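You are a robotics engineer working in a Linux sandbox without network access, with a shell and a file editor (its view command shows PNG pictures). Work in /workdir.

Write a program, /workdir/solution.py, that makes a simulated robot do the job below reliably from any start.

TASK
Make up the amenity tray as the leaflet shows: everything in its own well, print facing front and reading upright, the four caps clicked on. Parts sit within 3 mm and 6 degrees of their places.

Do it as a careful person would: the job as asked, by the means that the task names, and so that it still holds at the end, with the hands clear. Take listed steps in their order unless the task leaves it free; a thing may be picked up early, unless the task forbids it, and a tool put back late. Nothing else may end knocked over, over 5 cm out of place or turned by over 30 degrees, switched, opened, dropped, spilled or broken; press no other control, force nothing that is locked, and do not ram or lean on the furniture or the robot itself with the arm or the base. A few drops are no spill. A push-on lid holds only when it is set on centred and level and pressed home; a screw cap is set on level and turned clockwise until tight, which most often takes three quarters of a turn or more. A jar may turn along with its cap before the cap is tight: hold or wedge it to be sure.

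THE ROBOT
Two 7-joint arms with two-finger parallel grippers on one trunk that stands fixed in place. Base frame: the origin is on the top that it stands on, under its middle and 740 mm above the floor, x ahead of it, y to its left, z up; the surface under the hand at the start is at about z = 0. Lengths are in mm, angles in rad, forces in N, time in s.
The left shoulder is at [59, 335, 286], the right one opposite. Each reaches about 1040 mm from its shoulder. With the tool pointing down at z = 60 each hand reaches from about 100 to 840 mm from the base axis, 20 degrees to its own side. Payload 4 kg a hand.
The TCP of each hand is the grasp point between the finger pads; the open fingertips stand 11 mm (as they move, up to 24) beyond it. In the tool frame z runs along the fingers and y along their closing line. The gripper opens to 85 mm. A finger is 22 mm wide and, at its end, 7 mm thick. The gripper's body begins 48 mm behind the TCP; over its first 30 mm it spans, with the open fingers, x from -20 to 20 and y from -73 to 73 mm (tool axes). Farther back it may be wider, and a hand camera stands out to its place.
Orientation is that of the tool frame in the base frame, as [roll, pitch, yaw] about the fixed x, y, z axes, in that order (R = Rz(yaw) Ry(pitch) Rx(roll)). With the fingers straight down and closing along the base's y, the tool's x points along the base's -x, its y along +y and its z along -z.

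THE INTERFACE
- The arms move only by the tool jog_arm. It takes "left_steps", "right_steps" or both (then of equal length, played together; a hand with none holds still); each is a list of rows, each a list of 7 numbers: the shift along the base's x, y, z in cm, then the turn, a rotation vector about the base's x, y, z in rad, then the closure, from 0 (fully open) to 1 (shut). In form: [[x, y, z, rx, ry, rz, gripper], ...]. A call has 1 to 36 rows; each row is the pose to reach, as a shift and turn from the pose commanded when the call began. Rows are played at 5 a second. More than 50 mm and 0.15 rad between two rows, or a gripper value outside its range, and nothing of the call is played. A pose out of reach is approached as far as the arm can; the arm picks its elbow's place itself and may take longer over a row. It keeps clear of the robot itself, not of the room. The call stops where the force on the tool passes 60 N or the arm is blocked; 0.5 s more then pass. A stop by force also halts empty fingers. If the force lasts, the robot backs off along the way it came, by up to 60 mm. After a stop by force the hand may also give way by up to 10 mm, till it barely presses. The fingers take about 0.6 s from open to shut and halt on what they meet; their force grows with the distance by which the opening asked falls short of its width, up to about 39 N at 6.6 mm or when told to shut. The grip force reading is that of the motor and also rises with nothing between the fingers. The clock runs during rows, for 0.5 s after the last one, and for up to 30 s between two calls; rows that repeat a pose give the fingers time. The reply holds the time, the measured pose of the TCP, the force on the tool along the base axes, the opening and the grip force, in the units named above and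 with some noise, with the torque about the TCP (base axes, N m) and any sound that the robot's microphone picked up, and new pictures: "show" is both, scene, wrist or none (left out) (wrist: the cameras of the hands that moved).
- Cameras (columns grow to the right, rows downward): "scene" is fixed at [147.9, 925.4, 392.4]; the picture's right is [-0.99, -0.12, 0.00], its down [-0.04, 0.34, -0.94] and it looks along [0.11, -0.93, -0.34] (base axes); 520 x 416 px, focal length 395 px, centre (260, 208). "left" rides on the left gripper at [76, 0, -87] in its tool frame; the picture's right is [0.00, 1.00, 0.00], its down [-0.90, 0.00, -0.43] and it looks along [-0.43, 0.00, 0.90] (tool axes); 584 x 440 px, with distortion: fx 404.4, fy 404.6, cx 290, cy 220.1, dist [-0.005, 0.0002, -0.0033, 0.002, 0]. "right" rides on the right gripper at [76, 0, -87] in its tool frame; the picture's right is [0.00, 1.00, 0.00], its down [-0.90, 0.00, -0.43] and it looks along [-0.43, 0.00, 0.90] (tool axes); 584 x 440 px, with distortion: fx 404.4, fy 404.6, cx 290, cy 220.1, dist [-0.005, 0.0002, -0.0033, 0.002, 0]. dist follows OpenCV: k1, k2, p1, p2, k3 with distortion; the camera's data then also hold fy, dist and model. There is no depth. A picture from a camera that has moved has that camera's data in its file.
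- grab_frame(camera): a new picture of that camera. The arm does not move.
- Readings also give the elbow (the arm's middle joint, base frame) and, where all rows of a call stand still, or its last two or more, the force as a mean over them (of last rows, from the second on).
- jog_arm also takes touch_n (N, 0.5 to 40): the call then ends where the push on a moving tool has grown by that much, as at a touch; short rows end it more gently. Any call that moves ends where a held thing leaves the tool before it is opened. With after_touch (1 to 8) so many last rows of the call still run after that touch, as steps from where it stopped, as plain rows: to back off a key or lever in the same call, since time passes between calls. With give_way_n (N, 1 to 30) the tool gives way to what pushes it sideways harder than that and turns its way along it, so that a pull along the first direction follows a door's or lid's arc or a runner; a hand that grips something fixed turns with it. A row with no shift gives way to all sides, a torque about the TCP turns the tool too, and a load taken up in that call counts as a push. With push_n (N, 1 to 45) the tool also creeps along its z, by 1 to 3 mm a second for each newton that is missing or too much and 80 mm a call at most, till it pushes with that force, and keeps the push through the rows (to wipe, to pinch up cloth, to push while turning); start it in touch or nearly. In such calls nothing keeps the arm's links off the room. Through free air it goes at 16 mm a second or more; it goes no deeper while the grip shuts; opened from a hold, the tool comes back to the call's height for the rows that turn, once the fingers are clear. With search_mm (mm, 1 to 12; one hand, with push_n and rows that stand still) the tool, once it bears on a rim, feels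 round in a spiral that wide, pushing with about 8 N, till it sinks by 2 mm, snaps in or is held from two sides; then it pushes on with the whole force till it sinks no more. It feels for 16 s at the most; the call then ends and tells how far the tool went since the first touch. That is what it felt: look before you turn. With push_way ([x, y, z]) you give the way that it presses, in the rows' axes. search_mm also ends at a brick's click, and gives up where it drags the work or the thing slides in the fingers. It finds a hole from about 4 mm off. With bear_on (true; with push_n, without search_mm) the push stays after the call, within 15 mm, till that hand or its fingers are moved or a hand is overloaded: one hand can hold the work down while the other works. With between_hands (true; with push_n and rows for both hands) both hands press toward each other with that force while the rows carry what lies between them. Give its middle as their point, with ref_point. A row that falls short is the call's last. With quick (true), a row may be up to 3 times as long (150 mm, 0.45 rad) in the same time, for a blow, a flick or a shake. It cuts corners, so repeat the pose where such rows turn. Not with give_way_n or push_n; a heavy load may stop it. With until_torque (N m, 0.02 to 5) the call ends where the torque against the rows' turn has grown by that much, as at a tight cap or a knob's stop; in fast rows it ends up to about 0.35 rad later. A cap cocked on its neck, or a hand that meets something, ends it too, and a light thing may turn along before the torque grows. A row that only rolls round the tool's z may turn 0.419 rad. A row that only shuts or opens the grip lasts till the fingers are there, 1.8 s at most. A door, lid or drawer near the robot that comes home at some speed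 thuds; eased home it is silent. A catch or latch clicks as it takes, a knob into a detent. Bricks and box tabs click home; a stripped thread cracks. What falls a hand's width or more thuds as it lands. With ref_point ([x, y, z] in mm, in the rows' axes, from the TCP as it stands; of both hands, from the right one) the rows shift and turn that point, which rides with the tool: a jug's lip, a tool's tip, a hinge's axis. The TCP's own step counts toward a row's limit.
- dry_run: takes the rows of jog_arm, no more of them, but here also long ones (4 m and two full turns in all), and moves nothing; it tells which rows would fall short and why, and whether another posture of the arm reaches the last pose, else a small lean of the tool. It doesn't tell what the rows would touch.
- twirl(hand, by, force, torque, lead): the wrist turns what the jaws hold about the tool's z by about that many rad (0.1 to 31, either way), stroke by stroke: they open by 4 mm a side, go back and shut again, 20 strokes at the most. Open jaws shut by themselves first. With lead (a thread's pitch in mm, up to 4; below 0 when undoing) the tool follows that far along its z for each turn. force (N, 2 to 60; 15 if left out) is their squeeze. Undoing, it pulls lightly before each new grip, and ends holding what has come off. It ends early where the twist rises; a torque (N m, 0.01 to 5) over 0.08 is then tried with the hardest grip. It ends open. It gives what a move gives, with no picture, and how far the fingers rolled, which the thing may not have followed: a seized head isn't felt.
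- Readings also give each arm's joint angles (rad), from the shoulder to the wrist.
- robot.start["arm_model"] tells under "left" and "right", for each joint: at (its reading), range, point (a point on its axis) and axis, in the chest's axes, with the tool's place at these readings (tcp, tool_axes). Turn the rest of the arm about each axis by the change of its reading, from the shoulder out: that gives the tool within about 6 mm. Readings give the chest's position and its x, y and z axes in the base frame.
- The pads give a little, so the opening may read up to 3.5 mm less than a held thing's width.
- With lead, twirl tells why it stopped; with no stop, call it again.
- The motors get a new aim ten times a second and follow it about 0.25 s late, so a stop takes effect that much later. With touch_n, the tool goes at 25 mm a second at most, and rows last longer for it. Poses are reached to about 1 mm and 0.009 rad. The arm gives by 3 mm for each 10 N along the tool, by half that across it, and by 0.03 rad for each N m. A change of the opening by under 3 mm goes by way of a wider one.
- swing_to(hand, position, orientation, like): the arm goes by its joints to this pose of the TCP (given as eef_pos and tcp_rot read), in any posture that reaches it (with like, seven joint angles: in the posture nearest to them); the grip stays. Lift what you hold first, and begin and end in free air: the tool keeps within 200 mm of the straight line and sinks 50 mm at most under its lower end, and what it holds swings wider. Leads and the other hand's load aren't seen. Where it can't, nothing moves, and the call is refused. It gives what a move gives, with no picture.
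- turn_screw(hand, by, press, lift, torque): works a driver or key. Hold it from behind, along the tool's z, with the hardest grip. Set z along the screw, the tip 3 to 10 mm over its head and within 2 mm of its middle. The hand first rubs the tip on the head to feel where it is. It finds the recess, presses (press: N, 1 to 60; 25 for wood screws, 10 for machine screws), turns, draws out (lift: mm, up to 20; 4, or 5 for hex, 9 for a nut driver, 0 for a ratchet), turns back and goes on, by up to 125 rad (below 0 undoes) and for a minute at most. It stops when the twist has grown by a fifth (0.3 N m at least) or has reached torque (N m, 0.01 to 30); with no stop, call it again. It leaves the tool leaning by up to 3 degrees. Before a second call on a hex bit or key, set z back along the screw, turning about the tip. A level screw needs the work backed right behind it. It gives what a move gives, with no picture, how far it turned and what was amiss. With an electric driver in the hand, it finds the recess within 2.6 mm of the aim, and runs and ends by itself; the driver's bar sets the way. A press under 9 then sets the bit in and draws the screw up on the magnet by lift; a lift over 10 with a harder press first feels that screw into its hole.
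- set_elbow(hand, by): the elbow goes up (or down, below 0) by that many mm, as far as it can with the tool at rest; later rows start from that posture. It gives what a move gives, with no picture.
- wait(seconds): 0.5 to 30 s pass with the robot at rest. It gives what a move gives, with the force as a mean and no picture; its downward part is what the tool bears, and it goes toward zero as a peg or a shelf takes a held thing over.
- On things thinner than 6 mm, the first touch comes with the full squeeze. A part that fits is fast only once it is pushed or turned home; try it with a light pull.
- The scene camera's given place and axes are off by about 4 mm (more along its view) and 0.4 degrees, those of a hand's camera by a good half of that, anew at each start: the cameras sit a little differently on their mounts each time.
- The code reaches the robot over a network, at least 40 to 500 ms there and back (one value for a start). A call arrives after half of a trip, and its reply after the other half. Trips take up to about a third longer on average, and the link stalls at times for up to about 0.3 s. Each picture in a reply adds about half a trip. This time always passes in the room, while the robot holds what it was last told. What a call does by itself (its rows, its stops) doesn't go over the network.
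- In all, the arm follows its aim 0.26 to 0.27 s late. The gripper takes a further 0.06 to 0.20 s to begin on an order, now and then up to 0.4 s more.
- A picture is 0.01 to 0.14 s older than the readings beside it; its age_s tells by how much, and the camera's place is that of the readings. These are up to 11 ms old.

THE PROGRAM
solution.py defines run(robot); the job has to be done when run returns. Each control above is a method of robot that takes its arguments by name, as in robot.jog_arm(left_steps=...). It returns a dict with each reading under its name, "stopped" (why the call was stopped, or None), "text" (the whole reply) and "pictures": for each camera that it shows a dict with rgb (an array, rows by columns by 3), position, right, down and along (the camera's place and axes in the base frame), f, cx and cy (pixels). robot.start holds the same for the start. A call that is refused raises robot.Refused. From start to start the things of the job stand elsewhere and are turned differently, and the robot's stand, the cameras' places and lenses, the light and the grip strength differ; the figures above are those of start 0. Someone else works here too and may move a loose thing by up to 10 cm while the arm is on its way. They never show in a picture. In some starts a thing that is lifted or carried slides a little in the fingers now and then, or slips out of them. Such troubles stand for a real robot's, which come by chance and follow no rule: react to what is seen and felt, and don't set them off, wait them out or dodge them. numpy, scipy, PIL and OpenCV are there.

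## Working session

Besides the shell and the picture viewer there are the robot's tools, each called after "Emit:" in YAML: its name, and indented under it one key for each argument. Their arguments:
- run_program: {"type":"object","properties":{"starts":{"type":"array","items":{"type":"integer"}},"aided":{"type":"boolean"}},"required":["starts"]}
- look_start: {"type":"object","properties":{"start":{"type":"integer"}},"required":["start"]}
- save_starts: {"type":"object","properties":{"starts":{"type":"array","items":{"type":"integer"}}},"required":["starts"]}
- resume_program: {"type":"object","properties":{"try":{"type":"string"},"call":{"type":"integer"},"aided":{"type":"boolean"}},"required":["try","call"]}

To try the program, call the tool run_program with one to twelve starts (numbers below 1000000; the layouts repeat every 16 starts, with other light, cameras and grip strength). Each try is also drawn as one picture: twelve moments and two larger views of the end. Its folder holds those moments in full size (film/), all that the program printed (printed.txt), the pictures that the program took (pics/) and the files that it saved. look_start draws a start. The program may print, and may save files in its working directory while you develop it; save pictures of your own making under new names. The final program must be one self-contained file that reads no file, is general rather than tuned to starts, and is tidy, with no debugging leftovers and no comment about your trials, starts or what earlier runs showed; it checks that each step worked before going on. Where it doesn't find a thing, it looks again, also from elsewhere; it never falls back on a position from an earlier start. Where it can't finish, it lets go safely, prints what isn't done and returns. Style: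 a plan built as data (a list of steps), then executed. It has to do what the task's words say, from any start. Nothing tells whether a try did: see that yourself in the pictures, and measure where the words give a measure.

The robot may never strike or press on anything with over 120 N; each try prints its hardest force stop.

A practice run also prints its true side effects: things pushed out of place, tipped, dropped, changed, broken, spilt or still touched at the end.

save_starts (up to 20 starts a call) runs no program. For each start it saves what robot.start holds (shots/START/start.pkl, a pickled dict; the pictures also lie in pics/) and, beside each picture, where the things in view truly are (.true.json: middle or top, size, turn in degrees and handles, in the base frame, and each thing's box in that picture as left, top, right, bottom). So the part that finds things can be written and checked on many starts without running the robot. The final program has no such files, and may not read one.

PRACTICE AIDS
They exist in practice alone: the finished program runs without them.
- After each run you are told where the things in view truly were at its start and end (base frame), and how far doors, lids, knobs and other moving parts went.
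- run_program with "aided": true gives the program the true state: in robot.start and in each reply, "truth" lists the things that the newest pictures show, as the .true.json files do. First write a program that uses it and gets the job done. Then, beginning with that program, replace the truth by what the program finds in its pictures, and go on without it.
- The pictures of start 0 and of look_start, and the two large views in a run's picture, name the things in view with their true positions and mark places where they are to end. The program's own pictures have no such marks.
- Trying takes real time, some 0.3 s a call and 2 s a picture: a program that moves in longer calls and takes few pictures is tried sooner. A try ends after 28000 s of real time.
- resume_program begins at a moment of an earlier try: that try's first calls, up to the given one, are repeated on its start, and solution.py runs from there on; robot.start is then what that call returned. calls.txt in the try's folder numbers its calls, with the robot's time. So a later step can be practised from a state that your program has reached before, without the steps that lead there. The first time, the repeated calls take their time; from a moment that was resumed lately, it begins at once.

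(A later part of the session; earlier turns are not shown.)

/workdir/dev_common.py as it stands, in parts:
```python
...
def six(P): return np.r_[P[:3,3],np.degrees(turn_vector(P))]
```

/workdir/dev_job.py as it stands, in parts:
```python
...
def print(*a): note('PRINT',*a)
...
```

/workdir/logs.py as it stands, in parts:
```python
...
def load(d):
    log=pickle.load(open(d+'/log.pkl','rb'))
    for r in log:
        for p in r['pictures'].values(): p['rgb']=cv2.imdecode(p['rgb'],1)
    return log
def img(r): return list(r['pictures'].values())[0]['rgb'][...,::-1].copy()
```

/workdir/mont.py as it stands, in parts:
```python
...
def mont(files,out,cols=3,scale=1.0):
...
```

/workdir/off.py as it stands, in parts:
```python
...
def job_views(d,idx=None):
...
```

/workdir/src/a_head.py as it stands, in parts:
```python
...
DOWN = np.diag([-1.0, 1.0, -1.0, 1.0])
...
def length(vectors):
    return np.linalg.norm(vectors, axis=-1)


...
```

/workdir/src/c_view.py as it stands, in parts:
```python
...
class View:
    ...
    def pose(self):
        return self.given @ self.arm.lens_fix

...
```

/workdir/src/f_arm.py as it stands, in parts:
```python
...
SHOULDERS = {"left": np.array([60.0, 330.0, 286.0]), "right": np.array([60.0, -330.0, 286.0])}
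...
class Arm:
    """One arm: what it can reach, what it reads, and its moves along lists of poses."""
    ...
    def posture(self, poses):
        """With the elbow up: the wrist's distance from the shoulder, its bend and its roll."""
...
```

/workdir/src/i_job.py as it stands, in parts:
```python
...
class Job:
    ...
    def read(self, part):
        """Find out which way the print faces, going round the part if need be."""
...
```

```bash
cd /workdir && cat dev_common.py dev_job.py ed.py off.py tr.sh mont.py logs.py; cat /tmp/s.py; ls runs
```

```text
import pickle, time
np.set_printoptions(suppress=True, precision=2, linewidth=200)
class Spy:
    """dev wrapper: keeps the truth and all pictures"""
    def __init__(s, robot):
        s.robot=robot; s.Refused=robot.Refused; s.start=robot.start; s.n=0; s.log=[]; s.truth={}; s.tag=''; s.note(robot.start)
    def note(s,r):
        if r.get('truth') and r.get('pictures'):
            s.last_truth=r['truth']
            for n in {t['name'] for t in r['truth']}: s.truth[n]=[t for t in r['truth'] if t['name']==n]
        if r.get('pictures'):
            s.log.append(dict(r,call=s.n,tag=s.tag,pictures={k:dict(v,rgb=cv2.imencode('.png',np.asarray(v['rgb']))[1]) for k,v in r['pictures'].items()}))
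    def __getattr__(s,k):
        def f(**kw):
            r=getattr(s.robot,k)(**kw); s.n+=1; s.note(r); return r
        return f
    def save(s): pickle.dump(s.log,open('log.pkl','wb'))
def true_pose(t): return standing(t['centre'][0],t['centre'][1],np.radians(t['yaw']),t['foot_top_z'][0])
def extra(r): return {k:v for k,v in r.items() if not any(w in k for w in('left_','right_','chest','text','truth','pictures','joints allow')) and v is not None}
def six(P): return np.r_[P[:3,3],np.degrees(turn_vector(P))]

# ---- dev tracing
_T={}
def note(*a):
    _T['f'].write('%4d %3d '%(_T['spy'].n,len(_T['spy'].log)-2)+' '.join(('%.2f'%x if isinstance(x,(float,np.floating)) else str(x)) for x in a)+'\n'); _T['f'].flush()
_print=print
def print(*a): note('PRINT',*a)
def truth_of(part,pose):
    tr=[t for t in getattr(_T['spy'],'last_truth',[]) if ('black cap' if part.kind is CAP else 'glass' if part.kind is GLASS else part.name) in t['name']]
    if not tr or pose is None: return ''
    m=carry(pose,part.kind.shape.middle); t=min(tr,key=lambda t:length(np.array(t['centre'])-m))
    return 'TRUE-EST %s yaw %.1f tilt %s'%(np.round(np.array(t['centre'])-m,1),np.degrees(wrap(np.radians(t['yaw'])-yaw_of(pose))),t['tilt'])
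def hook(owner,name,post=None,pre=None):
    f=owner[name] if isinstance(owner,dict) else getattr(owner,name)
    def g(*a,**k):
        s=pre(*a,**k) if pre else None
        r=f(*a,**k)
        if post: post(r,s,*a,**k)
        return r
    if isinstance(owner,dict): owner[name]=g
    else: setattr(owner,name,g)
G=globals()
def _do(j,p,*a): _T['part']=p; _T['spy'].tag=p.name; note('=====',p.name,'t=%s'%j.arm.reply['clock'])
hook(Job,'do',pre=_do)
def _view(r,s,v,arm):
    j=_T.get('job'); _T['spy'].log[-1].update(fix=arm.lens_fix,cast=arm.colour_cast,poses={p.name:p.pose for p in j.plan},placed=[p.name for p in j.plan if p.placed],tray=j.room.tray,held=j.held,in_hand=j.room.in_hand and j.room.in_hand.name,fixtures=[(s.pose,s.half,s.radius) for s in j.room.fixtures+j.room.card_block],table=j.room.table)
hook(View,'__init__',_view)
hook(Job,'__init__',lambda r,s,j,*a:_T.update(job=j))
hook(Job,'survey',lambda r,s,j:note('survey',[six(a.lens_fix) for a in j.arms],six(j.room.tray)[[0,1,5]],'missing',[p.name for p in j.plan if p.pose is None]))
hook(G,'sighting',lambda r,s,v,p,g,*a,**k:p is _T.get('part') and (r[1]>.6 or g is p.pose) and note('  sight',six(r[0]),'moved',six(inverse(g)@r[0])[[0,1,5]],'mark',r[1],'sup',_T['sup'],truth_of(p,r[0])))
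hook(G,'fit_part',lambda r,s,*a,**k:_T.update(sup=r[1]))
hook(G,'read_print',lambda r,s,v,p,*a:note('  print',six(inverse(p.pose)@r[0])[3:],r[1],truth_of(p,r[0])))
hook(G,'fit_tray',lambda r,s,v,t,*a,**k:note('  tray',six(inverse(t)@r[0])[[0,1,5]],r[1]))
hook(G,'choose_hold',lambda r,s,a,k,st,*b,**kw:note('  hold',r and (r[0].side,r[1],six(st@r[2]@DOWN),six(r[3]@DOWN))))
hook(Job,'measure_load',lambda r,s,j,p:note('  load',six(inverse(s)@j.held),'sup',_T['sup'],'w',j.view.opening,truth_of(p,p.pose)),lambda j,p:j.held)
def _fol(r,s,arm,poses,**o):
    j=_T['job']; p=j.room.in_hand
    if r or 'push_n' in o or arm.reply.get('heard'):
        note('  move',{k:v for k,v in o.items() if k!='push_way'},six(inverse(j.room.goal(p))@arm.pose@j.held) if p else six(arm.pose@DOWN),'w',arm.read('width'),(r or '').split('): ')[-1][:45],{k[-12:]:v for k,v in extra(arm.reply).items() if 'stopped' not in k})
hook(Arm,'follow',_fol)
_rec=Job.recover
def _recover(j,p):
    arm=j.arm
    if j.room.in_hand:
        c=carry(arm.pose@j.held,p.kind.shape.middle); note('DROP at',c,'w',arm.read('width'))
        j.room.in_hand=None; p.pose=None; p.placed=False; j.room.parts=[q for q in j.room.parts if q is not p]
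        arm.grip(85); _T['spy'].tag='drop '+p.name
        j.travel(arm,shift(z=130)@arm.aim,True)
        tr=[t for t in _T['spy'].last_truth if ('black cap' if p.kind is CAP else 'glass' if p.kind is GLASS else p.name) in t['name']]
        c[2]=10
        if tr:
            t=min(tr,key=lambda t:length(np.array(t['centre'])-c)-100*(t['tilt']>0)); note('LANDED',t); c=np.array(t['centre'])
        for h in (0,2.1,-2.1): j.look_from(c,[looking_at(c,h,s,d,r) for s in (.5,.3,.1) for d in (300,380) for r in (0,1.5,-1.5)],lambda e:True)
        raise KeyError
    _rec(j,p)
Job.recover=_recover
_d=Job.do
def _do2(j,p):
    u=[q for q in j.plan if q.name==p.rests_on]
    if u and not u[0].placed: return
    try: _d(j,p)
    except (KeyError,Trouble) as e: note('SKIP',repr(e))
Job.do=_do2
ATTEMPTS=3
_run=run
def run(robot):
    robot=Spy(robot); _T.update(spy=robot,f=open('trace.txt','w'))
    try: _run(robot)
    except Exception as e:
        import traceback; note('CRASH',traceback.format_exc()); _print('CRASH',repr(e)[:80])
    finally: robot.save()
def sub(f,*pairs):
    import glob
    f=(glob.glob('/workdir/src/'+f+'*') or [f])[0]
    s=open(f).read()
    for a,b in zip(pairs[::2],pairs[1::2]):
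        assert s.count(a)==1,(f,a,s.count(a))
        s=s.replace(a,b)
    open(f,'w').write(s)
def between(f,a,b,new):
    import glob
    f=(glob.glob('/workdir/src/'+f+'*') or [f])[0]
    s=open(f).read(); assert s.count(a)==1,(f,a,s.count(a)); i=s.index(a); j=s.index(b,i+1) if b else len(s)
    open(f,'w').write(s[:i]+new+s[j:])
import sys,glob,time
sys.path.insert(0,"/workdir")
from logs import *
from mont import mont
for f in sorted(glob.glob('/workdir/src/*.py'))+['/workdir/dev_common.py']: exec(compile(open(f).read(),f,'exec'))
class R: pass
def views_of(d):
    log=load(d); R.start=log[0]; arms={s:Arm(R,s) for s in SHOULDERS}; vs=[]
    for r in log[1:]:
        a=arms[list(r['pictures'])[0]]; a.reply=r; v=View(a); v.r=r; v.tag=r['tag']; v.truth=r.get('truth'); v.d=d; vs.append(v)
    for a in arms.values():
        a.colour_cast=colour_cast([v for v in vs if v.arm is a][:5])
        for v in vs:
            if v.arm is a and 'fix' in v.r: a.lens_fix=v.r['fix']
        if not any('fix' in v.r for v in vs): fit_tray([v for v in vs if v.arm is a and v.tag in('calib','')],true_pose(log[0]['truth'][0]),[],True)
    return vs
def draw(im,v,shape,pose,col=(0,0,255),S=1,o=(0,0)):
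    for q in v.project(carry(pose,shape.edges(carry(inverse(pose),v.eye))[0])):
        q=(q-o+.5)*S-.5
        if 0<=q[0]<im.shape[1]-1 and 0<=q[1]<im.shape[0]-1: im[int(q[1]+.5),int(q[0]+.5)]=col
def tname(p): return 'black cap' if p.kind is CAP else 'glass' if p.kind is GLASS else p.name
def job_views(d,idx=None):
    log=pickle.load(open(d+'/log.pkl','rb')); R.start=log[0]; vs={}
    for i,r in enumerate(log[1:]):
        if idx is not None and not (idx(r) if callable(idx) else i in idx): continue
        for p in r['pictures'].values(): p['rgb']=cv2.imdecode(p['rgb'],1)
        side=list(r['pictures'])[0]; a=Arm(R,side); a.reply=r
        last=[q for q in log[1:] if side in q['pictures'] and 'fix' in q][-1]; a.lens_fix=last['fix']; a.colour_cast=last['cast']
        v=View(a); v.r=r; v.tag=r['tag']; v.truth=r.get('truth') or []; v.d=d; v.i=i; vs[i]=v
        k=r if r.get('table') is not None else next((q for q in log[i+1:] if q.get('table') is not None),last)
        room=v.room=Room(make_plan()); room.tray=k['tray']; room.table=k['table']; room.fixtures=[Solid(*s) for s in k['fixtures']]
        for p in room.parts: p.pose=k['poses'].get(p.name); p.placed=p.name in k['placed']
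        room.in_hand=room.named(k['in_hand']); v.held=k['held']
    return vs
def tru(v,p):
    return [true_pose(t) for t in v.truth if tname(p) in t['name']]
def crop(v,p,poses,R=80,S=3,c=None):
    c=v.project(carry(poses[0],p.kind.shape.middle) if c is None else c); o=np.clip(c.astype(int)-R,0,v.size-2*R)
    im=cv2.resize(img(v.r)[o[1]:o[1]+2*R,o[0]:o[0]+2*R],None,fx=S,fy=S,interpolation=cv2.INTER_CUBIC)
    for pose,col in zip(poses,[(255,0,0),(0,255,0),(0,255,255),(255,0,255)]):
        for q in v.project(carry(pose,p.kind.shape.edges(carry(inverse(pose),v.eye))[0])): cv2.circle(im,tuple(np.round((q-o+.5)*S-.5).astype(int)),1,col,-1)
    cv2.putText(im,'%s %d'%(v.d[5:],v.i),(3,14),0,.5,(0,255,255),1)
    return im
#!/bin/bash
# tr.sh dir [from [to]] : compact trace
awk -v a=${2:-0} -v b=${3:-99999} '$1>=a && $1<=b' /workdir/runs/$1/trace.txt | sed 's/  */ /g; s/the force on the tool changed by as much as w/touch/; s/array//g; s/\[ /[/g; s/ \]/]/g; s/ ,/,/g; s/-0\. /0 /g; s/ 0\. / 0 /g; s/ 0\. / 0 /g' | cut -c1-200
import sys,cv2,numpy as np
def mont(files,out,cols=3,scale=1.0):
    ims=[cv2.imread(f) if isinstance(f,str) else f for f in files]
    ims=[cv2.resize(i,None,fx=scale,fy=scale,interpolation=cv2.INTER_CUBIC if scale>1 else cv2.INTER_AREA) for i in ims]
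    h=max(i.shape[0] for i in ims);w=max(i.shape[1] for i in ims)
    rows=(len(ims)+cols-1)//cols
    M=np.zeros((rows*h,cols*w,3),np.uint8)
    for k,i in enumerate(ims):
        M[k//cols*h:k//cols*h+i.shape[0],k%cols*w:k%cols*w+i.shape[1]]=i
    cv2.imwrite(out,M)
if __name__=='__main__':
    mont(sys.argv[4:],sys.argv[1],int(sys.argv[2]),float(sys.argv[3]))
import pickle,cv2,glob
def load(d):
    log=pickle.load(open(d+'/log.pkl','rb'))
    for r in log:
        for p in r['pictures'].values(): p['rgb']=cv2.imdecode(p['rgb'],1)
    return log
def img(r): return list(r['pictures'].values())[0]['rgb'][...,::-1].copy()
exec(open('off.py').read())
# replay the survey
for d in sys.argv[1:]:
    if '007' in d: vs=[v for v in views_of(d) if v.tag=='survey']
    else: vs=list(job_views(d,range(10)).values())
    room=Room(make_plan()); t0=time.time()
    if '007' in d: room.map_out(vs)
    else: k=vs[0].room; room.tray,room.table,room.fixtures=k.tray,k.table,k.fixtures
    for v in vs: room.sight_parts(v)
    out=[]
    for p in room.parts:
        if p.pose is None: out.append(p.name+' MISSING'); continue
        e=min(min(distance_between(p,p.pose,t@turn(Z*a)) for a in (0,np.pi)) if not p.kind.shape.round else length((p.pose-t)[:3,3]) for v in vs for t in tru(v,p))
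        if e>4 and not (p.kind is CAP and e>40 and p.pose[1,3]>room.tray[1,3]-100): out.append('%s %.0f'%(p.name,e))
    print(d[5:],'%.0fs'%(time.time()-t0),out)
002_start2
003_start2
004_start2
005_start2
006_start2
007_start0
007_start10
007_start12
007_start15
007_start7
008_start0
009_start0
009_start1
009_start4
010_start0
010_start2
010_start3
010_start4
010_start5
010_start6
010_start7
010_start8
```

```bash
cd /workdir && ls runs/010_start0 runs/010_start0/film shots | head -60; ls v | tail -30; df -h /workdir | tail -1; du -sh runs
```

```text
runs/010_start0:
calls.txt
film
film.png
log.pkl
pics
printed.txt
solution.py
trace.txt

runs/010_start0/film:
00_0s.png
01_38s.png
02_63s.png
03_104s.png
04_136s.png
05_196s.png
06_244s.png
07_338s.png
08_423s.png
09_579s.png
10_681s.png
11_759s.png

shots:
0
1
10
11
12
13
14
15
2
3
4
5
6
7
8
9
m.png
m2.png
/dev/vda        252G  2.2G   80G   3% /
742M	runs
```

View /workdir/start0/pics/000_scene.png

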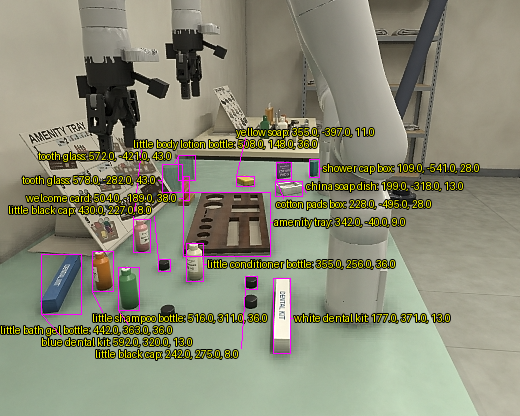

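```bash
cd /workdir && for s in 0 2 3 4 5 6 7 8; do echo "--- $s"; ./tr.sh 010_start$s | grep -E "PRINT|SKIP|CRASH|DROP|LANDED|survey" | cut -c1-170; done
```

```text
--- 0
 48 17 survey [([0.6, -1.73, -4.84, -0.03, 0.08, 0.09]), ([-2.11, -0.74, 2.05, -0.3, 0.39, -0.19])] [340.82 -39.94 -81.17] missing []
 337 72 PRINT white dental kit: stopped in row 24 (left hand): the held thing left the tool; the commanded pose is now the measured one
 337 72 DROP at [229.92 197.58 176.84] w 0.00
 340 73 LANDED {'name': 'white dental kit', 'centre': [282.0, 228.0, 12.0], 'size': [170.0, 24.0, 26.0], 'yaw': 23.0, 'tilt': 90, 'foot_top_z': [0.0, 24.0]}
 351 76 SKIP KeyError()
 379 80 PRINT yellow soap: the fingers closed to 0.1 mm
 391 82 PRINT yellow soap: the fingers closed to 0.0 mm
 403 84 PRINT yellow soap: the fingers closed to 0.3 mm
 406 85 SKIP Trouble('the yellow soap could not be put in its place')
--- 2
 48 17 survey [([-0.57, -0.44, -1.63, 0.12, 0.3, -0.07]), ([0.14, 1.95, -0.71, 0.04, -0.11, -0.05])] [320.03 -100.08 -89.95] missing []
 261 61 PRINT left glass: the fingers closed to 0.0 mm
--- 3
 48 17 survey [([0.93, -1.1, -3.52, 0.02, 0.1, -0.27]), ([-1.06, 0.74, -1.91, 0.03, -0.34, -0.14])] [268.69 -65.63 100.57] missing []
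 205 21 CRASH Traceback (most recent call last):
--- 4
 49 17 survey [([-2.16, 2.48, 4.1, -0.3, 0.06, -0.13]), ([1.47, 1.53, -5.42, 0.12, 0.28, 0.15])] [320.02 49.91 -89.95] missing []
 68 21 PRINT shampoo: the right hand has no clear way
 68 21 DROP at [93.57 177.6 55.4] w 29.90
 71 22 LANDED {'name': 'little shampoo bottle', 'centre': [95.0, 177.0, 36.0], 'size': [30.0, 30.0, 72.0], 'yaw': 101.0, 'tilt': 0, 'foot_top_z': [0.0, 72.0]}
 84 25 SKIP KeyError()
 98 29 PRINT conditioner: it is no longer where it was
 128 35 PRINT conditioner: the right hand has no clear way
 128 35 DROP at [92.68 178.75 56.2] w 29.80
 131 36 LANDED {'name': 'little conditioner bottle', 'centre': [243.0, 329.0, 36.0], 'size': [30.0, 30.0, 72.0], 'yaw': -74.0, 'tilt': 0, 'foot_top_z': [0.0, 72.0]}
 142 39 SKIP KeyError()
--- 5
 48 17 survey [([0.61, 1.21, 1.08, -0.01, -0.15, 0.05]), ([0.5, 0.17, -1.82, 0.06, -0.01, -0.09])] [320.71 -49.25 -89.85] missing []
 58 20 PRINT shampoo: the left hand has no clear way
 58 20 PRINT shampoo: the left hand has no clear way
 58 20 PRINT shampoo: the left hand has no clear way
 58 20 SKIP Trouble('the shampoo could not be put in its place')
 243 59 PRINT right glass: the fingers closed to 0.1 mm
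 360 80 PRINT shower cap box: the fingers closed to 45.2 mm
 368 82 PRINT shower cap box: the fingers closed to 44.3 mm
 377 84 PRINT shower cap box: the fingers closed to 43.1 mm
 380 85 SKIP Trouble('the shower cap box could not be put in its place')
 392 87 PRINT cotton pads box: the fingers closed to 45.7 mm
 402 89 PRINT cotton pads box: the fingers closed to 44.6 mm
 411 91 PRINT cotton pads box: the fingers closed to 44.1 mm
 414 92 SKIP Trouble('the cotton pads box could not be put in its place')
--- 6
 48 17 survey [([-3.2, -0.47, 3.05, 0.11, 0.08, -0.22]), ([-3.25, 1.07, 4.87, -0.02, 0.34, -0.18])] [293.31 -161.26 -91.42] missing []
 111 32 PRINT bath gel: no hand can get at it
 111 32 PRINT bath gel: no hand can get at it
 111 32 PRINT bath gel: no hand can get at it
 111 32 SKIP Trouble('the bath gel could not be put in its place')
 294 68 PRINT white dental kit: the tray is not where it was
 294 68 DROP at [234.96 -61.5 151.91] w 23.80
 297 69 LANDED {'name': 'white dental kit', 'centre': [229.0, -61.0, 29.0], 'size': [170.0, 24.0, 26.0], 'yaw': -92.0, 'tilt': 25, 'foot_top_z': [8.0, 51.0]}
 306 72 SKIP KeyError()
 350 80 PRINT shower cap box: no hand can get at it
 350 80 PRINT shower cap box: no hand can get at it
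 350 80 PRINT shower cap box: no hand can get at it
 350 80 SKIP Trouble('the shower cap box could not be put in its place')
--- 7
 48 17 survey [([1.14, 1.96, -2.06, -0.14, -0.19, 0.18]), ([2., -0.24, -3.8, -0.14, -0.04, -0.18])] [347.35 -121.03 -91.62] missing []
 324 76 PRINT soap dish: the fingers met something on the way
 367 85 PRINT shower cap box: the fingers closed to 48.2 mm
 376 87 PRINT shower cap box: the fingers closed to 47.6 mm
 385 89 PRINT shower cap box: the fingers closed to 47.3 mm
 388 90 SKIP Trouble('the shower cap box could not be put in its place')
--- 8
 48 17 survey [([1.4, 0.46, 0.08, -0.08, 0.1, -0.08]), ([1.79, 2.01, -1.41, -0.07, 0.26, 0.05])] [335.95 -75.45 -92.97] missing []
 448 84 PRINT shower cap box: the left hand has no clear way
 448 84 DROP at [90.91 -237.16 47.83] w 50.80
 451 85 LANDED {'name': 'shower cap box', 'centre': [92.0, -237.0, 28.0], 'size': [52.0, 20.0, 56.0], 'yaw': 118.0, 'tilt': 0, 'foot_top_z': [0.0, 56.0]}
 489 88 SKIP KeyError()
```

```bash
cd /workdir && python3 - <<'E'
import json,glob
for s in range(16):
    f=glob.glob(f'shots/{s}/pics/*scene*.true.json')+glob.glob(f'shots/{s}/pics/*left*.true.json')+glob.glob(f'shots/{s}/pics/*right*.true.json')
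    seen={}
    for g in f:
        d=json.load(open(g))
        d=d if isinstance(d,list) else d.get('things',d)
        for t in d:
            seen[(t['name'],tuple(t['centre']))]=t
    print(s,' '.join('%s(%d,%d,%d)'%(''.join(w[:3] for w in t['name'].replace('little ','').split()[:2]),t['centre'][0],t['centre'][1],t['yaw']) for t in seen.values() if 'cap' not in t['name'].split()[-1]))
E
```

```text
0 ametra(342,-40,-81) shabot(516,311,110) conbot(355,256,151) batgel(442,363,28) bodlot(508,148,-101) toogla(578,-282,-180) toogla(572,-421,164) bluden(592,320,107) whiden(177,371,93) shocap(109,-541,54) cotpad(228,-495,-149) chisoa(199,-318,-56) yelsoa(355,-397,-141) welcar(504,-189,-87)
1 ametra(343,-43,-98) shabot(415,265,-12) conbot(214,328,60) batgel(159,37,80) bodlot(502,160,-95) toogla(600,-426,69) toogla(339,-561,-2) bluden(361,491,-165) whiden(539,340,95) shocap(520,-421,3) cotpad(444,-366,-109) chisoa(161,-241,107) yelsoa(341,-405,-152) welcar(495,-150,-90)
2 ametra(320,-100,-90) shabot(304,151,33) conbot(479,-14,-87) batgel(413,140,-105) bodlot(162,-57,64) toogla(532,-442,-173) toogla(109,-420,178) bluden(576,182,-161) whiden(581,358,152) shocap(361,-376,124) cotpad(360,-499,-84) chisoa(274,-386,-29) yelsoa(439,-394,91) welcar(483,-176,-99)
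3 ametra(270,-66,101) shabot(273,458,166) conbot(320,234,115) batgel(435,250,-173) bodlot(384,187,-139) toogla(475,-253,-177) toogla(575,-346,139) bluden(577,296,84) whiden(185,330,80) shocap(290,-387,-134) cotpad(398,-501,-21) chisoa(379,-413,105) yelsoa(207,-530,164) welcar(454,-142,-115)
4 ametra(320,50,-90) shabot(95,176,100) conbot(243,329,-74) batgel(502,170,-138) bodlot(508,482,-49) toogla(560,-189,3) toogla(662,-241,164) bluden(423,406,87) whiden(347,281,179) cotpad(287,-454,-12) chisoa(177,-211,162) yelsoa(468,-432,146) welcar(479,19,-111)
5 ametra(320,-50,-90) shabot(670,281,-58) conbot(188,423,-130) batgel(420,397,79) bodlot(181,32,61) toogla(461,-414,86) toogla(544,-274,-164) bluden(555,371,-107) whiden(387,246,-133) shocap(140,-418,-107) cotpad(179,-302,-50) chisoa(285,-347,-4) yelsoa(344,-572,-86) welcar(498,-163,-100)
6 ametra(294,-162,-92) conbot(515,322,82) batgel(108,254,77) bodlot(441,-42,-118) toogla(206,-605,-22) toogla(582,-548,-6) bluden(196,143,-142) whiden(398,175,-69) shocap(149,-385,35) cotpad(321,-615,-132) chisoa(480,-433,46) yelsoa(260,-451,116) welcar(444,-185,-112) lea(589,-130,-90) carblo(444,-185,-112)
7 ametra(347,-121,-92) shabot(419,251,-174) conbot(495,358,-133) batgel(484,-43,-52) bodlot(209,372,32) toogla(470,-574,-102) toogla(275,-631,-110) bluden(659,70,-40) whiden(437,143,173) shocap(206,-525,176) cotpad(471,-457,57) chisoa(307,-521,103) yelsoa(299,-384,180) welcar(507,-190,-86) carblo(507,-190,-86)
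8 ametra(337,-76,-93) shabot(481,19,-126) conbot(497,269,-146) batgel(371,227,80) bodlot(482,88,58) toogla(532,-302,-176) toogla(78,-486,14) bluden(566,313,90) whiden(145,136,87) shocap(92,-237,118) cotpad(210,-371,-130) chisoa(367,-384,66) yelsoa(324,-554,32) welcar(499,-203,-91)
9 ametra(276,-83,-100) shabot(501,-17,-96) conbot(368,189,178) batgel(209,307,10) bodlot(357,405,48) toogla(434,-373,126) toogla(574,-351,41) bluden(597,277,121) whiden(495,104,-92) shocap(470,-598,39) cotpad(301,-452,44) chisoa(199,-377,158) yelsoa(226,-542,-161) welcar(446,-165,-99)
10 ametra(298,-292,-106) shabot(478,-34,38) conbot(157,11,43) batgel(327,-3,41) bodlot(90,182,-178) toogla(490,-498,85) toogla(370,-745,59) bluden(552,75,-92) whiden(448,133,60) cotpad(641,-532,-88) chisoa(87,-471,-178) yelsoa(399,-566,-117) welcar(485,-251,-82)
11 ametra(247,-159,-89) shabot(128,218,-37) conbot(388,-43,-47) batgel(455,-34,39) bodlot(352,332,-161) toogla(293,-618,-155) toogla(377,-421,78) bluden(557,253,126) whiden(378,160,-77) shocap(180,-495,-147) cotpad(479,-588,135) chisoa(266,-496,-101) yelsoa(566,-475,-62) welcar(412,-272,-80) lea(600,-111,-92)
12 ametra(347,130,-91) shabot(270,468,70) conbot(57,511,-137) batgel(119,494,94) bodlot(343,433,-153) toogla(604,-230,-17) toogla(195,-91,32) bluden(546,544,-42) whiden(429,458,-102) shocap(466,-180,110) cotpad(316,-151,-86) chisoa(549,-67,88) yelsoa(63,-182,-129) welcar(489,56,-88)
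13 ametra(321,53,-89) shabot(447,338,86) conbot(160,107,119) batgel(167,540,-143) bodlot(392,428,140) toogla(422,-320,-99) bluden(480,153,-106) whiden(219,310,-168) cotpad(511,-243,-66) chisoa(100,-167,73) welcar(504,-30,-70) carblo(504,-30,-70)
14 ametra(351,-83,-85) conbot(424,188,-90) batgel(171,-192,96) toogla(57,-461,-78) toogla(617,-367,-13) bluden(180,433,161) whiden(504,124,90) shocap(272,-381,12) cotpad(420,-412,-132) chisoa(178,-331,-85) yelsoa(545,-495,-94) welcar(511,-192,-86) carblo(511,-192,-86)
15 ametra(260,-202,-90) shabot(423,78,-71) conbot(446,-222,-165) batgel(416,320,-148) bodlot(227,364,-48) toogla(413,-461,-35) toogla(201,-493,115) bluden(299,82,-158) whiden(31,152,98) shocap(121,-542,-46) cotpad(546,-461,132) yelsoa(315,-699,168) welcar(434,-344,-100)
```

```bash
cd /workdir && ./tr.sh 010_start3 | tail -22 | cut -c1-220; sed -n '48,56p;198,207p' runs/010_start3/calls.txt | cut -c1-260; python3 - <<'E'
exec(open('off.py').read())
log=pickle.load(open('runs/010_start3/log.pkl','rb'))
for r in log[-6:]:
    s=list(r['pictures'])[0]; a=Arm(type('R',(),{'start':r}),s)
    print(r['call'],s,r[s+'_eef_pos'],six(a.pose@DOWN)[3:],r[s+'_joint angles'],r[s+'_elbow'],np.array(a.posture(a.pose)),[ (k,v) for k,v in r.items() if 'allow' in k and s in k])
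print(log[0]['arm_model']['left'])
E
```

```text
 38 13 tray [0.71 -2.69 -1.78] 0.95
 48 17 tray [1.41 1.54 -0.15] 0.97
 48 17 survey [([0.93, -1.1, -3.52, 0.02, 0.1, -0.27]), ([-1.06, 0.74, -1.91, 0.03, -0.34, -0.14])] [268.69 -65.63 100.57] missing []
 48 17 ===== shampoo t=93.0
 51 18 sight [272.02 459.25 0 0 0 0.] moved [0.51 0.78 0.] mark 1.32 sup 0.92 TRUE-EST [1. -1.2 0.] yaw 166.0 tilt 0
 51 18 sight [272.02 459.27 0 0 0 0.] moved [0.67 -3.48 0.] mark 1.32 sup 0.92 TRUE-EST [1. -1.3 0.] yaw 166.0 tilt 0
 51 18 sight [272.02 459.25 0 0 0 0.] moved [0.66 10.96 0.] mark 1.32 sup 0.92 TRUE-EST [1. -1.3 0.] yaw 166.0 tilt 0
 51 18 print [0. 0 27.] 0.01 TRUE-EST [1. -1.2 0.] yaw 139.0 tilt 0
 54 19 sight [271.93 457.9 0 0 0 137.51] moved [-0.85 1.05 0.] mark 1.27 sup 0.89 TRUE-EST [1.1 0.1 0.] yaw 28.5 tilt 0
 54 19 sight [261.98 446.37 0 0 0 0.] moved [1.75 2.74 0.] mark 0.91 sup 0.64 TRUE-EST [11. 11.6 -0.] yaw 166.0 tilt 0
 54 19 sight [271.93 457.9 0 0 0 0.] moved [-7.78 -7.2 0.] mark 1.28 sup 0.90 TRUE-EST [1.1 0.1 -0.] yaw 166.0 tilt 0
 54 19 print [0. 0 31.] 0.79 TRUE-EST [1.1 0.1 0.] yaw -2.5 tilt 0
 201 20 sight [272.12 457.78 0 0 0 168.51] moved [-0.21 0.08 0.] mark 1.36 sup 0.95 TRUE-EST [0.9 0.2 0.] yaw -2.5 tilt 0
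 201 20 sight [268.5 444.74 0 0 0 0.] moved [-1.47 0.16 0.] mark 0.61 sup 0.42 TRUE-EST [4.5 13.3 -0.] yaw 166.0 tilt 0
 201 20 sight [272.15 457.77 0 0 0 0.] moved [-2.35 -10.02 0.] mark 1.38 sup 0.97 TRUE-EST [0.9 0.2 0.] yaw 166.0 tilt 0
 201 20 print [0. 0 -2.] 0.77 TRUE-EST [0.9 0.2 0.] yaw -0.5 tilt 0
 201 20 hold ('left', 30, ([272.03, 461.29, 53.08, -11.58, -11.89, -87.94]), ([0.91, -3.39, 53.08, 13.73, -10.54, 104.32]))
 203 21 sight [272.63 457.7 0 0 0 166.51] moved [-0.52 -0.04 0.] mark 1.36 sup 0.95 TRUE-EST [0.4 0.3 0.] yaw -0.5 tilt 0
 203 21 sight [272.67 457.7 0 0 0 0.] moved [0.18 -9.2 0.] mark 1.31 sup 0.92 TRUE-EST [0.3 0.3 -0.] yaw 166.0 tilt 0
 205 21 CRASH Traceback (most recent call last):
48 93.0 s jog_arm
49 98.6 s dry_run
50 99.0 s dry_run
51 102.8 s jog_arm
52 103.9 s dry_run
53 104.3 s dry_run
54 110.0 s jog_arm
55 111.3 s dry_run
56 111.7 s dry_run
198 163.4 s dry_run
199 163.7 s dry_run
200 164.1 s dry_run
201 166.5 s jog_arm
202 167.8 s dry_run
203 169.8 s jog_arm
204 172.4 s jog_arm
205 173.5 s jog_arm
46 left [258.2, -15.7, 156.3] [-0.07  0.11 91.76] [-1.761, -0.44, -2.606, 1.887, -0.286, 0.887, 0.834] [77.6, 148.2, 667.0] [436.73   0.84   0.49] [("left joints allow a turn about the tool's z of", [2.443, -3.316])]
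48 left [248.4, -148.6, 241.4] [-0.15 -0.23 34.53] [-1.676, -0.583, -2.595, 1.337, -0.297, 1.302, 1.625] [66.4, 93.2, 635.8] [577.78   1.25   1.34] [("left joints allow a turn about the tool's z of", [1.571, -3.84])]
51 left [271.0, 382.7, 165.3] [ 15.16 -15.42  89.23] [-1.899, -0.169, -1.922, 2.402, 0.281, 0.707, 1.326] [70.7, 251.5, 699.7] [275.75   0.79   0.97] [("left joints allow a turn about the tool's z of", [1.92, -6.283])]
54 left [322.8, 515.0, 171.5] [ -22.52  -10.2  -131.16] [-3.061, -0.864, -1.747, 1.796, -0.672, 1.557, 0.695] [382.5, 291.7, 552.0] [458.77   1.21  -0.13] [("left joints allow a turn about the tool's z of", [2.269, -4.014])]
201 left [282.9, 512.1, 176.4] [  -9.81   -7.56 -101.08] [-3.002, -0.822, -1.503, 2.039, -0.77, 1.473, 0.438] [367.2, 273.6, 566.6] [387.98   0.99  -0.51] [("left joints allow a turn about the tool's z of", [2.793, -3.665])]
203 left [272.9, 479.1, 126.6] [-11.39 -11.55 -87.98] [-3.06, -0.915, -1.545, 2.192, -0.894, 1.459, 0.396] [395.4, 290.9, 536.9] [340.59   0.8   -0.58] [("left joints allow a turn about the tool's z of", [0.0, 0.0])]
{'at': [-0.66602, 0.58905, -1.63729, 1.59069, 0.58818, 1.59052, 2.16962], 'range': [[-3.05433, 3.05433], [-2.19911, 2.19911], [-3.05433, 3.05433], [0.03491, 2.53073], [-3.05433, 3.05433], [-2.04204, 2.04204], [-3.05433, 3.05433]], 'point': [[60.0, 330.0, -128.3], [56.7, 334.2, 0.0], [144.6, 411.5, 175.0], [232.1, 480.7, 353.4], [345.3, 305.8, 361.2], [405.0, 218.3, 363.4], [405.0, 218.1, 195.9]], 'axis': [[0.0, 0.0, -1.0], [-0.6179, 0.7863, 0.0], [0.4368, 0.3433, 0.8315], [0.6933, 0.4604, -0.5544], [0.5644, -0.8253, 0.0204], [0.8255, 0.5645, 0.0004], [0.0007, -0.0003, -1.0]], 'slides': [False, False, False, False, False, False, False], 'tcp': [405.1, 218.1, 53.9], 'tool_axes': [[-1.0, -0.001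, -0.0007], [-0.001, 1.0, -0.0003], [0.0007, -0.0003, -1.0]]}
```

```bash
cd /workdir && python3 - <<'E'
exec(open('off.py').read())
for d in sorted(glob.glob('runs/010_*')+glob.glob('runs/009_*')):
    log=pickle.load(open(d+'/log.pkl','rb'))
    for s in SHOULDERS:
        J=np.array([r[s+'_joint angles'] for r in log if s in r['pictures']])
        print(d[5:],s[0],'start',J[0][:3],'min',J.min(0),'max',J.max(0))
log=pickle.load(open('runs/010_start3/log.pkl','rb'))
for r in log:
    if 'left' in r['pictures']: print(r['call'],r['left_eef_pos'],r['left_joint angles'],r['left_elbow'])
E
```

```text
009_start0 l start [-0.21  0.37 -0.52] min [-1.27 -0.85 -0.87  0.97 -0.59  0.49 -2.12] max [0.95 0.89 0.45 2.29 0.74 1.99 2.79]
009_start0 r start [ 0.17  0.38 -0.52] min [-2.39 -1.15 -2.45  1.   -0.98  1.07 -0.41] max [0.17 0.45 0.23 1.93 0.18 1.93 3.06]
009_start1 l start [0.37 0.53 0.8 ] min [-1.07 -0.71 -0.97  0.9  -0.92  0.56 -2.67] max [1.51 1.   1.2  2.36 0.9  1.85 2.81]
009_start1 r start [ 0.39  0.4  -0.29] min [-3.06 -1.13 -2.45  1.02 -1.13  0.87 -0.52] max [0.39 0.43 0.45 2.12 0.11 1.84 2.88]
009_start4 l start [0.16 0.59 0.79] min [-2.07 -0.9  -1.2   0.96 -0.62  0.78 -2.48] max [0.6  0.62 0.79 2.06 0.46 2.05 2.76]
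009_start4 r start [ 0.81  0.38 -0.  ] min [-2.44 -0.9  -2.43  0.98 -0.8   1.15 -0.88] max [0.81 0.66 0.68 1.82 0.53 2.05 2.99]
010_start0 l start [-0.21  0.37 -0.52] min [-1.28 -0.96 -0.9   0.99 -1.03  0.5  -2.17] max [1.76 1.06 2.17 2.38 0.77 2.   2.79]
010_start0 r start [ 0.17  0.38 -0.52] min [-3.06 -1.17 -2.5   0.97 -1.18  0.5  -1.87] max [0.17 1.09 0.23 2.46 1.14 1.92 3.07]
010_start2 l start [-0.48  0.44 -1.01] min [-1.61 -0.88 -1.44  0.69 -0.61  0.3  -2.23] max [1.09 1.09 0.56 2.25 1.11 2.05 2.62]
010_start2 r start [-0.46  0.57 -1.16] min [-1.96 -1.   -2.08  0.98 -0.93  0.47 -2.69] max [0.94 1.14 0.58 2.44 1.15 2.05 2.46]
010_start3 l start [-0.67  0.59 -1.64] min [-3.06 -0.92 -3.03  0.98 -0.89  0.71 -1.21] max [-0.15  0.69 -1.29  2.4   0.59  1.98  2.35]
010_start3 r start [ 0.25  0.43 -0.46] min [-1.52 -0.96 -2.14  1.   -0.87  0.9  -0.36] max [0.25 0.44 0.3  2.15 0.19 1.87 2.81]
010_start4 l start [0.16 0.59 0.79] min [-1.19 -0.8  -1.68  0.91 -0.58  0.32 -2.71] max [1.24 1.06 0.79 2.44 1.11 1.93 3.  ]
010_start4 r start [ 0.81  0.38 -0.  ] min [-1.71 -0.8  -2.45  1.04 -1.03  0.61 -2.33] max [2.2  1.1  2.63 2.4  0.54 1.85 2.99]
010_start5 l start [-0.11  0.29 -0.61] min [-1.28 -0.86 -1.    1.   -1.21 -0.09 -2.31] max [1.58 0.96 0.82 2.45 0.85 2.   2.73]
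010_start5 r start [-0.4   0.6  -1.05] min [-1.85 -1.23 -1.66  0.99 -1.08  0.68 -1.7 ] max [0.18 0.82 0.73 2.36 0.92 2.05 2.49]
010_start6 l start [ 0.25  0.6  -0.48] min [-1.2  -0.79 -1.04  0.68 -0.56  0.61 -2.  ] max [1.38 1.04 0.24 2.29 0.92 1.95 2.76]
010_start6 r start [ 2.09 -0.53  1.28] min [-1.96 -0.73 -1.91  1.04 -0.18  0.31 -2.85] max [2.91 1.3  1.67 2.44 1.23 2.   2.29]
010_start7 l start [-0.23  0.53 -0.79] min [-1.37 -0.89 -1.08  0.99 -0.71  0.57 -2.73] max [1.06 1.08 0.52 2.27 1.06 2.05 2.62]
010_start7 r start [ 0.09  0.37 -0.6 ] min [-1.74 -0.93 -1.92  1.   -0.87  0.41 -2.99] max [1.13 0.98 0.27 2.44 1.1  1.98 2.75]
010_start8 l start [-0.21  0.57 -0.83] min [-1.44 -0.9  -0.94  0.86 -0.85  0.39 -2.87] max [1.69 0.99 1.11 2.46 0.56 2.05 2.93]
010_start8 r start [-0.68  0.63 -1.42] min [-3.04 -1.16 -3.03  0.93 -1.2   0.43 -2.27] max [ 0.53  0.68 -0.31  2.4   0.64  1.96  3.  ]
0 [405.2, 218.2, 339.4] [-0.667, 0.59, -1.637, 1.59, 0.588, 1.59, 2.169] [231.4, 481.5, 638.9]
10 [439.0, 130.0, 401.3] [-0.147, 0.691, -1.393, 1.054, 0.572, 1.944, 2.138] [321.0, 379.4, 616.0]
12 [470.0, 495.7, 402.6] [-0.932, 0.691, -1.295, 0.976, 0.576, 1.979, 2.351] [211.1, 547.9, 616.1]
14 [319.8, 439.2, 404.6] [-1.874, 0.232, -1.515, 1.541, -0.014, 1.674, 1.89] [20.6, 414.4, 698.9]
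16 [185.5, 579.6, 399.3] [-2.752, 0.333, -1.939, 1.63, 0.209, 1.585, 1.15] [-67.2, 366.3, 685.3]
18 [227.6, 150.5, 395.7] [-2.22, 0.187, -3.033, 1.74, 0.07, 1.555, -0.97] [0.2, 382.3, 698.8]
42 [303.3, -36.7, 250.7] [-1.518, -0.56, -2.039, 1.574, -0.513, 1.328, -1.213] [32.9, 100.0, 638.8]
44 [290.0, -127.2, 156.7] [-1.641, -0.726, -2.37, 1.484, -0.529, 1.148, -0.494] [63.0, 46.2, 599.2]
46 [258.2, -15.7, 156.3] [-1.761, -0.44, -2.606, 1.887, -0.286, 0.887, 0.834] [77.6, 148.2, 667.0]
48 [248.4, -148.6, 241.4] [-1.676, -0.583, -2.595, 1.337, -0.297, 1.302, 1.625] [66.4, 93.2, 635.8]
51 [271.0, 382.7, 165.3] [-1.899, -0.169, -1.922, 2.402, 0.281, 0.707, 1.326] [70.7, 251.5, 699.7]
54 [322.8, 515.0, 171.5] [-3.061, -0.864, -1.747, 1.796, -0.672, 1.557, 0.695] [382.5, 291.7, 552.0]
201 [282.9, 512.1, 176.4] [-3.002, -0.822, -1.503, 2.039, -0.77, 1.473, 0.438] [367.2, 273.6, 566.6]
203 [272.9, 479.1, 126.6] [-3.06, -0.915, -1.545, 2.192, -0.894, 1.459, 0.396] [395.4, 290.9, 536.9]
```

```bash
cd /workdir && ./tr.sh 010_start0 368 392 | grep -v sight; sed -n '372,382p' runs/010_start0/calls.txt; for s in 2 4 5 6 7 8; do ./tr.sh 010_start$s | grep -A12 "= yellow soap" | grep -E "hold|load" | head -2; done; python3 - <<'E'
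exec(open('off.py').read())
vs=job_views('runs/010_start0',[80,81,82,83])
for v in vs.values(): print(v.i,[t for t in v.truth if 'yellow' in t['name']],six(v.tool@DOWN))
mont([img(v.r) for v in vs.values()],'v/m.png',2)
E
```

```text
 368 79 tray [0.43 -0.17 0.04] 0.92
 368 79 ===== yellow soap t=609.6
 368 79 hold ('right', 42, ([354.02, -399.05, 33.73, 0., 0., -52.71]), ([0., 0., 33.73, -0., -0., -90.]))
 379 80 PRINT yellow soap: the fingers closed to 0.1 mm
 382 81 hold ('right', 42, ([355.65, -397.84, 33.73, 0., 0., -50.52]), ([0., 0., 33.73, 0., 0., 90.]))
 391 82 PRINT yellow soap: the fingers closed to 0.0 mm
372 616.3 s jog_arm
373 617.4 s jog_arm
374 619.6 s jog_arm
375 620.4 s jog_arm
376 621.2 s jog_arm
377 622.0 s jog_arm
378 622.8 s jog_arm
379 624.3 s jog_arm
380 625.5 s jog_arm
381 626.9 s jog_arm
382 628.7 s jog_arm
 360 80 hold ('right', 42, ([438.17, -393.37, 33.73, -0., -0., -179.18]), ([0., 0., 33.73, 0., 0., 90.]))
 371 82 load [-0.17 -0.93 -2.11 0.14 0 0.03] sup 0.81 w 41.90 TRUE-EST [-0.8 0.2 2.4] yaw 0.3 tilt 0
 371 82 hold ('right', 42, ([466.92, -430.88, 33.73, -0., -0., -124.6]), ([0., 0., 33.73, 0., 0., 90.]))
 383 84 load [-0.62 -0.39 -0.92 -0.15 0.01 -0.06] sup 0.95 w 42.00 TRUE-EST [0 -0.4 0.7] yaw -0.4 tilt 0
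 326 75 hold ('right', 42, ([344.85, -569.78, 33.73, -0., -0., -175.7]), ([0., 0., 33.73, 0., 0., 90.]))
 339 77 load [0.19 -0.75 -1.78 0.17 0.01 -0.04] sup 0.86 w 42.40 TRUE-EST [0.1 0 1.8] yaw -180.0 tilt 0
 323 75 hold ('right', 42, ([265.4, -448.09, 35.57, -20.06, -4.72, -152.38]), ([0., 4.98, 35.57, -11.77, -11.77, -89.44]))
 334 77 load [-0.24 -0.19 0.31 -0.47 0 0.11] sup 0.99 w 41.90 TRUE-EST [-0.5 0 -0.3] yaw -179.6 tilt 0
 342 80 hold ('right', 42, ([299.45, -389.46, 35.57, 11.77, -11.78, 89.38]), ([0., 4.98, 35.57, -11.77, -11.77, -89.44]))
 350 82 load [0.33 -0.31 0.9 -0.44 0 0.02] sup 0.98 w 41.80 TRUE-EST [0 0.8 -1.] yaw -0.3 tilt 0
 415 79 hold ('right', 42, ([323.87, -556.97, 33.73, 0., 0., 122.65]), ([0., 0., 33.73, 0., 0., 90.]))
 426 81 load [0.37 0.13 1.26 -0.19 0 0.01] sup 0.98 w 42.00 TRUE-EST [-0.1 0.3 -1.4] yaw 0.0 tilt 0
80 [{'name': 'yellow soap', 'centre': [355.0, -397.0, 11.0], 'size': [42.0, 62.0, 22.0], 'yaw': -141.0, 'tilt': 0, 'foot_top_z': [0.0, 22.0]}] [ 352.8  -397.9   108.2     0.35   -0.31  -52.92]
81 [{'name': 'yellow soap', 'centre': [355.0, -397.0, 11.0], 'size': [42.0, 62.0, 22.0], 'yaw': -141.0, 'tilt': 0, 'foot_top_z': [0.0, 22.0]}] [ 360.1  -395.7   123.5    -1.54   -0.12  -51.09]
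82 [{'name': 'yellow soap', 'centre': [355.0, -397.0, 11.0], 'size': [42.0, 62.0, 22.0], 'yaw': -141.0, 'tilt': 0, 'foot_top_z': [0.0, 22.0]}] [ 354.9  -396.2   110.2    -0.14    0.2   -50.22]
83 [{'name': 'yellow soap', 'centre': [355.0, -397.0, 11.0], 'size': [42.0, 62.0, 22.0], 'yaw': -141.0, 'tilt': 0, 'foot_top_z': [0.0, 22.0]}] [ 359.4  -391.5   124.1    -1.31    0.36  -50.68]
```

View /workdir/v/m.png

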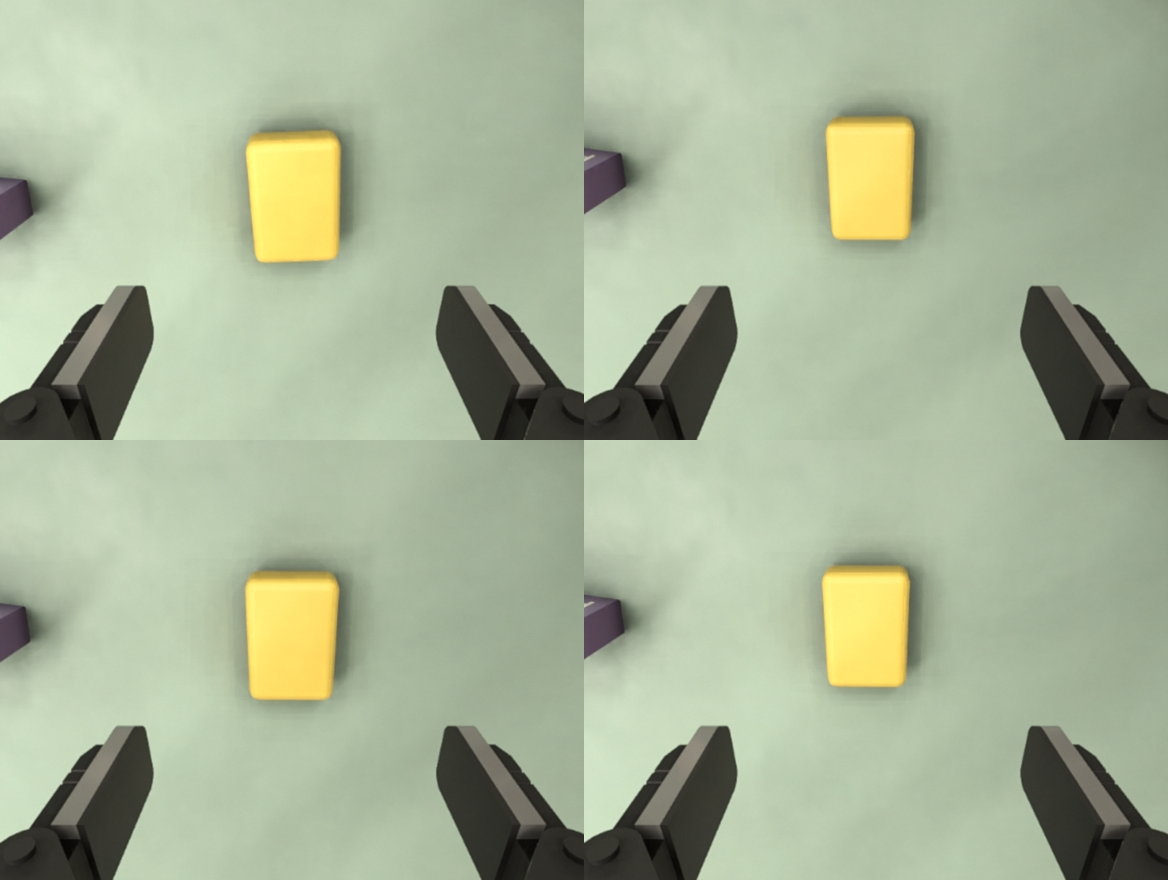

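```bash
cd /workdir && python3 - <<'E'
exec(open('off.py').read())
log=pickle.load(open('runs/010_start0/log.pkl','rb'))
for r in log[79:86]: print(r['call'],r['right_joint angles'],r['text'][:150].replace('\n',' '))
# who was moved, other than the target?
for d in sorted(glob.glob('runs/010_*')+glob.glob('runs/009_*')):
    log=pickle.load(open(d+'/log.pkl','rb')); last={}
    for r in log:
        for t in r.get('truth') or []:
            n=t['name']
            if 'glass' in n or 'black cap' in n: continue
            c=np.array(t['centre'])
            if n in last and length(c-last[n])>4 and r['tag'].replace('drop ','') not in n: print(d[5:],r['call'],r['tag'],'|',n,last[n],c,t['tilt'])
            last[n]=c
E
```

```text
362 [-3.058, -0.449, -1.791, 1.642, -0.445, 1.408, 2.958] clock: 601.5 left_eef_pos: [302.5, -99.6, 65.7] left_tcp_rot: [3.138, 0.264, -2.988] left_contact_force: [-0.1, -1.3, -1.4] left_mean force: [-0.04, -
368 [-3.058, -0.449, -1.791, 1.642, -0.445, 1.408, 2.958] clock: 609.6 left_eef_pos: [282.4, -103.3, 113.5] left_tcp_rot: [3.138, 0.264, -2.988] left_contact_force: [0.5, 0.4, 0.3] left_mean force: [-0.04, 0.
372 [-2.829, -0.417, -2.344, 2.248, -0.506, 0.653, 3.074] clock: 616.3 left_eef_pos: [329.4, 601.4, 297.0] left_tcp_rot: [3.134, -0.005, -1.642] left_contact_force: [0.0, 0.3, -0.1] left_mean force: [-0.12, -
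382 [-2.871, -0.363, -2.464, 2.201, -0.319, 0.679, 2.875] clock: 628.7 left_eef_pos: [329.5, 601.3, 297.0] left_tcp_rot: [3.134, -0.005, -1.642] left_contact_force: [0.0, -0.5, -1.2] left_mean force: [-0.06, 
384 [-2.934, -0.38, -2.501, 2.236, -0.38, 0.632, 2.976] clock: 630.2 left_eef_pos: [329.5, 601.3, 297.0] left_tcp_rot: [3.134, -0.005, -1.642] left_contact_force: [0.5, -0.3, 0.6] left_mean force: [0.25, 0.
394 [-2.868, -0.361, -2.47, 2.199, -0.319, 0.689, 2.875] clock: 643.1 left_eef_pos: [329.4, 601.3, 297.0] left_tcp_rot: [3.134, -0.005, -1.642] left_contact_force: [-1.2, -0.2, 1.2] left_mean force: [-0.05, 
396 [-2.93, -0.384, -2.503, 2.241, -0.386, 0.62, 2.967] clock: 644.7 left_eef_pos: [329.4, 601.3, 297.0] left_tcp_rot: [3.134, -0.005, -1.642] left_contact_force: [0.1, 0.0, 0.3] left_mean force: [0.05, 0.1
010_start6 157 cap of the shampoo | blue dental kit [196. 143.  13.] [243. 210.  13.] 0
```

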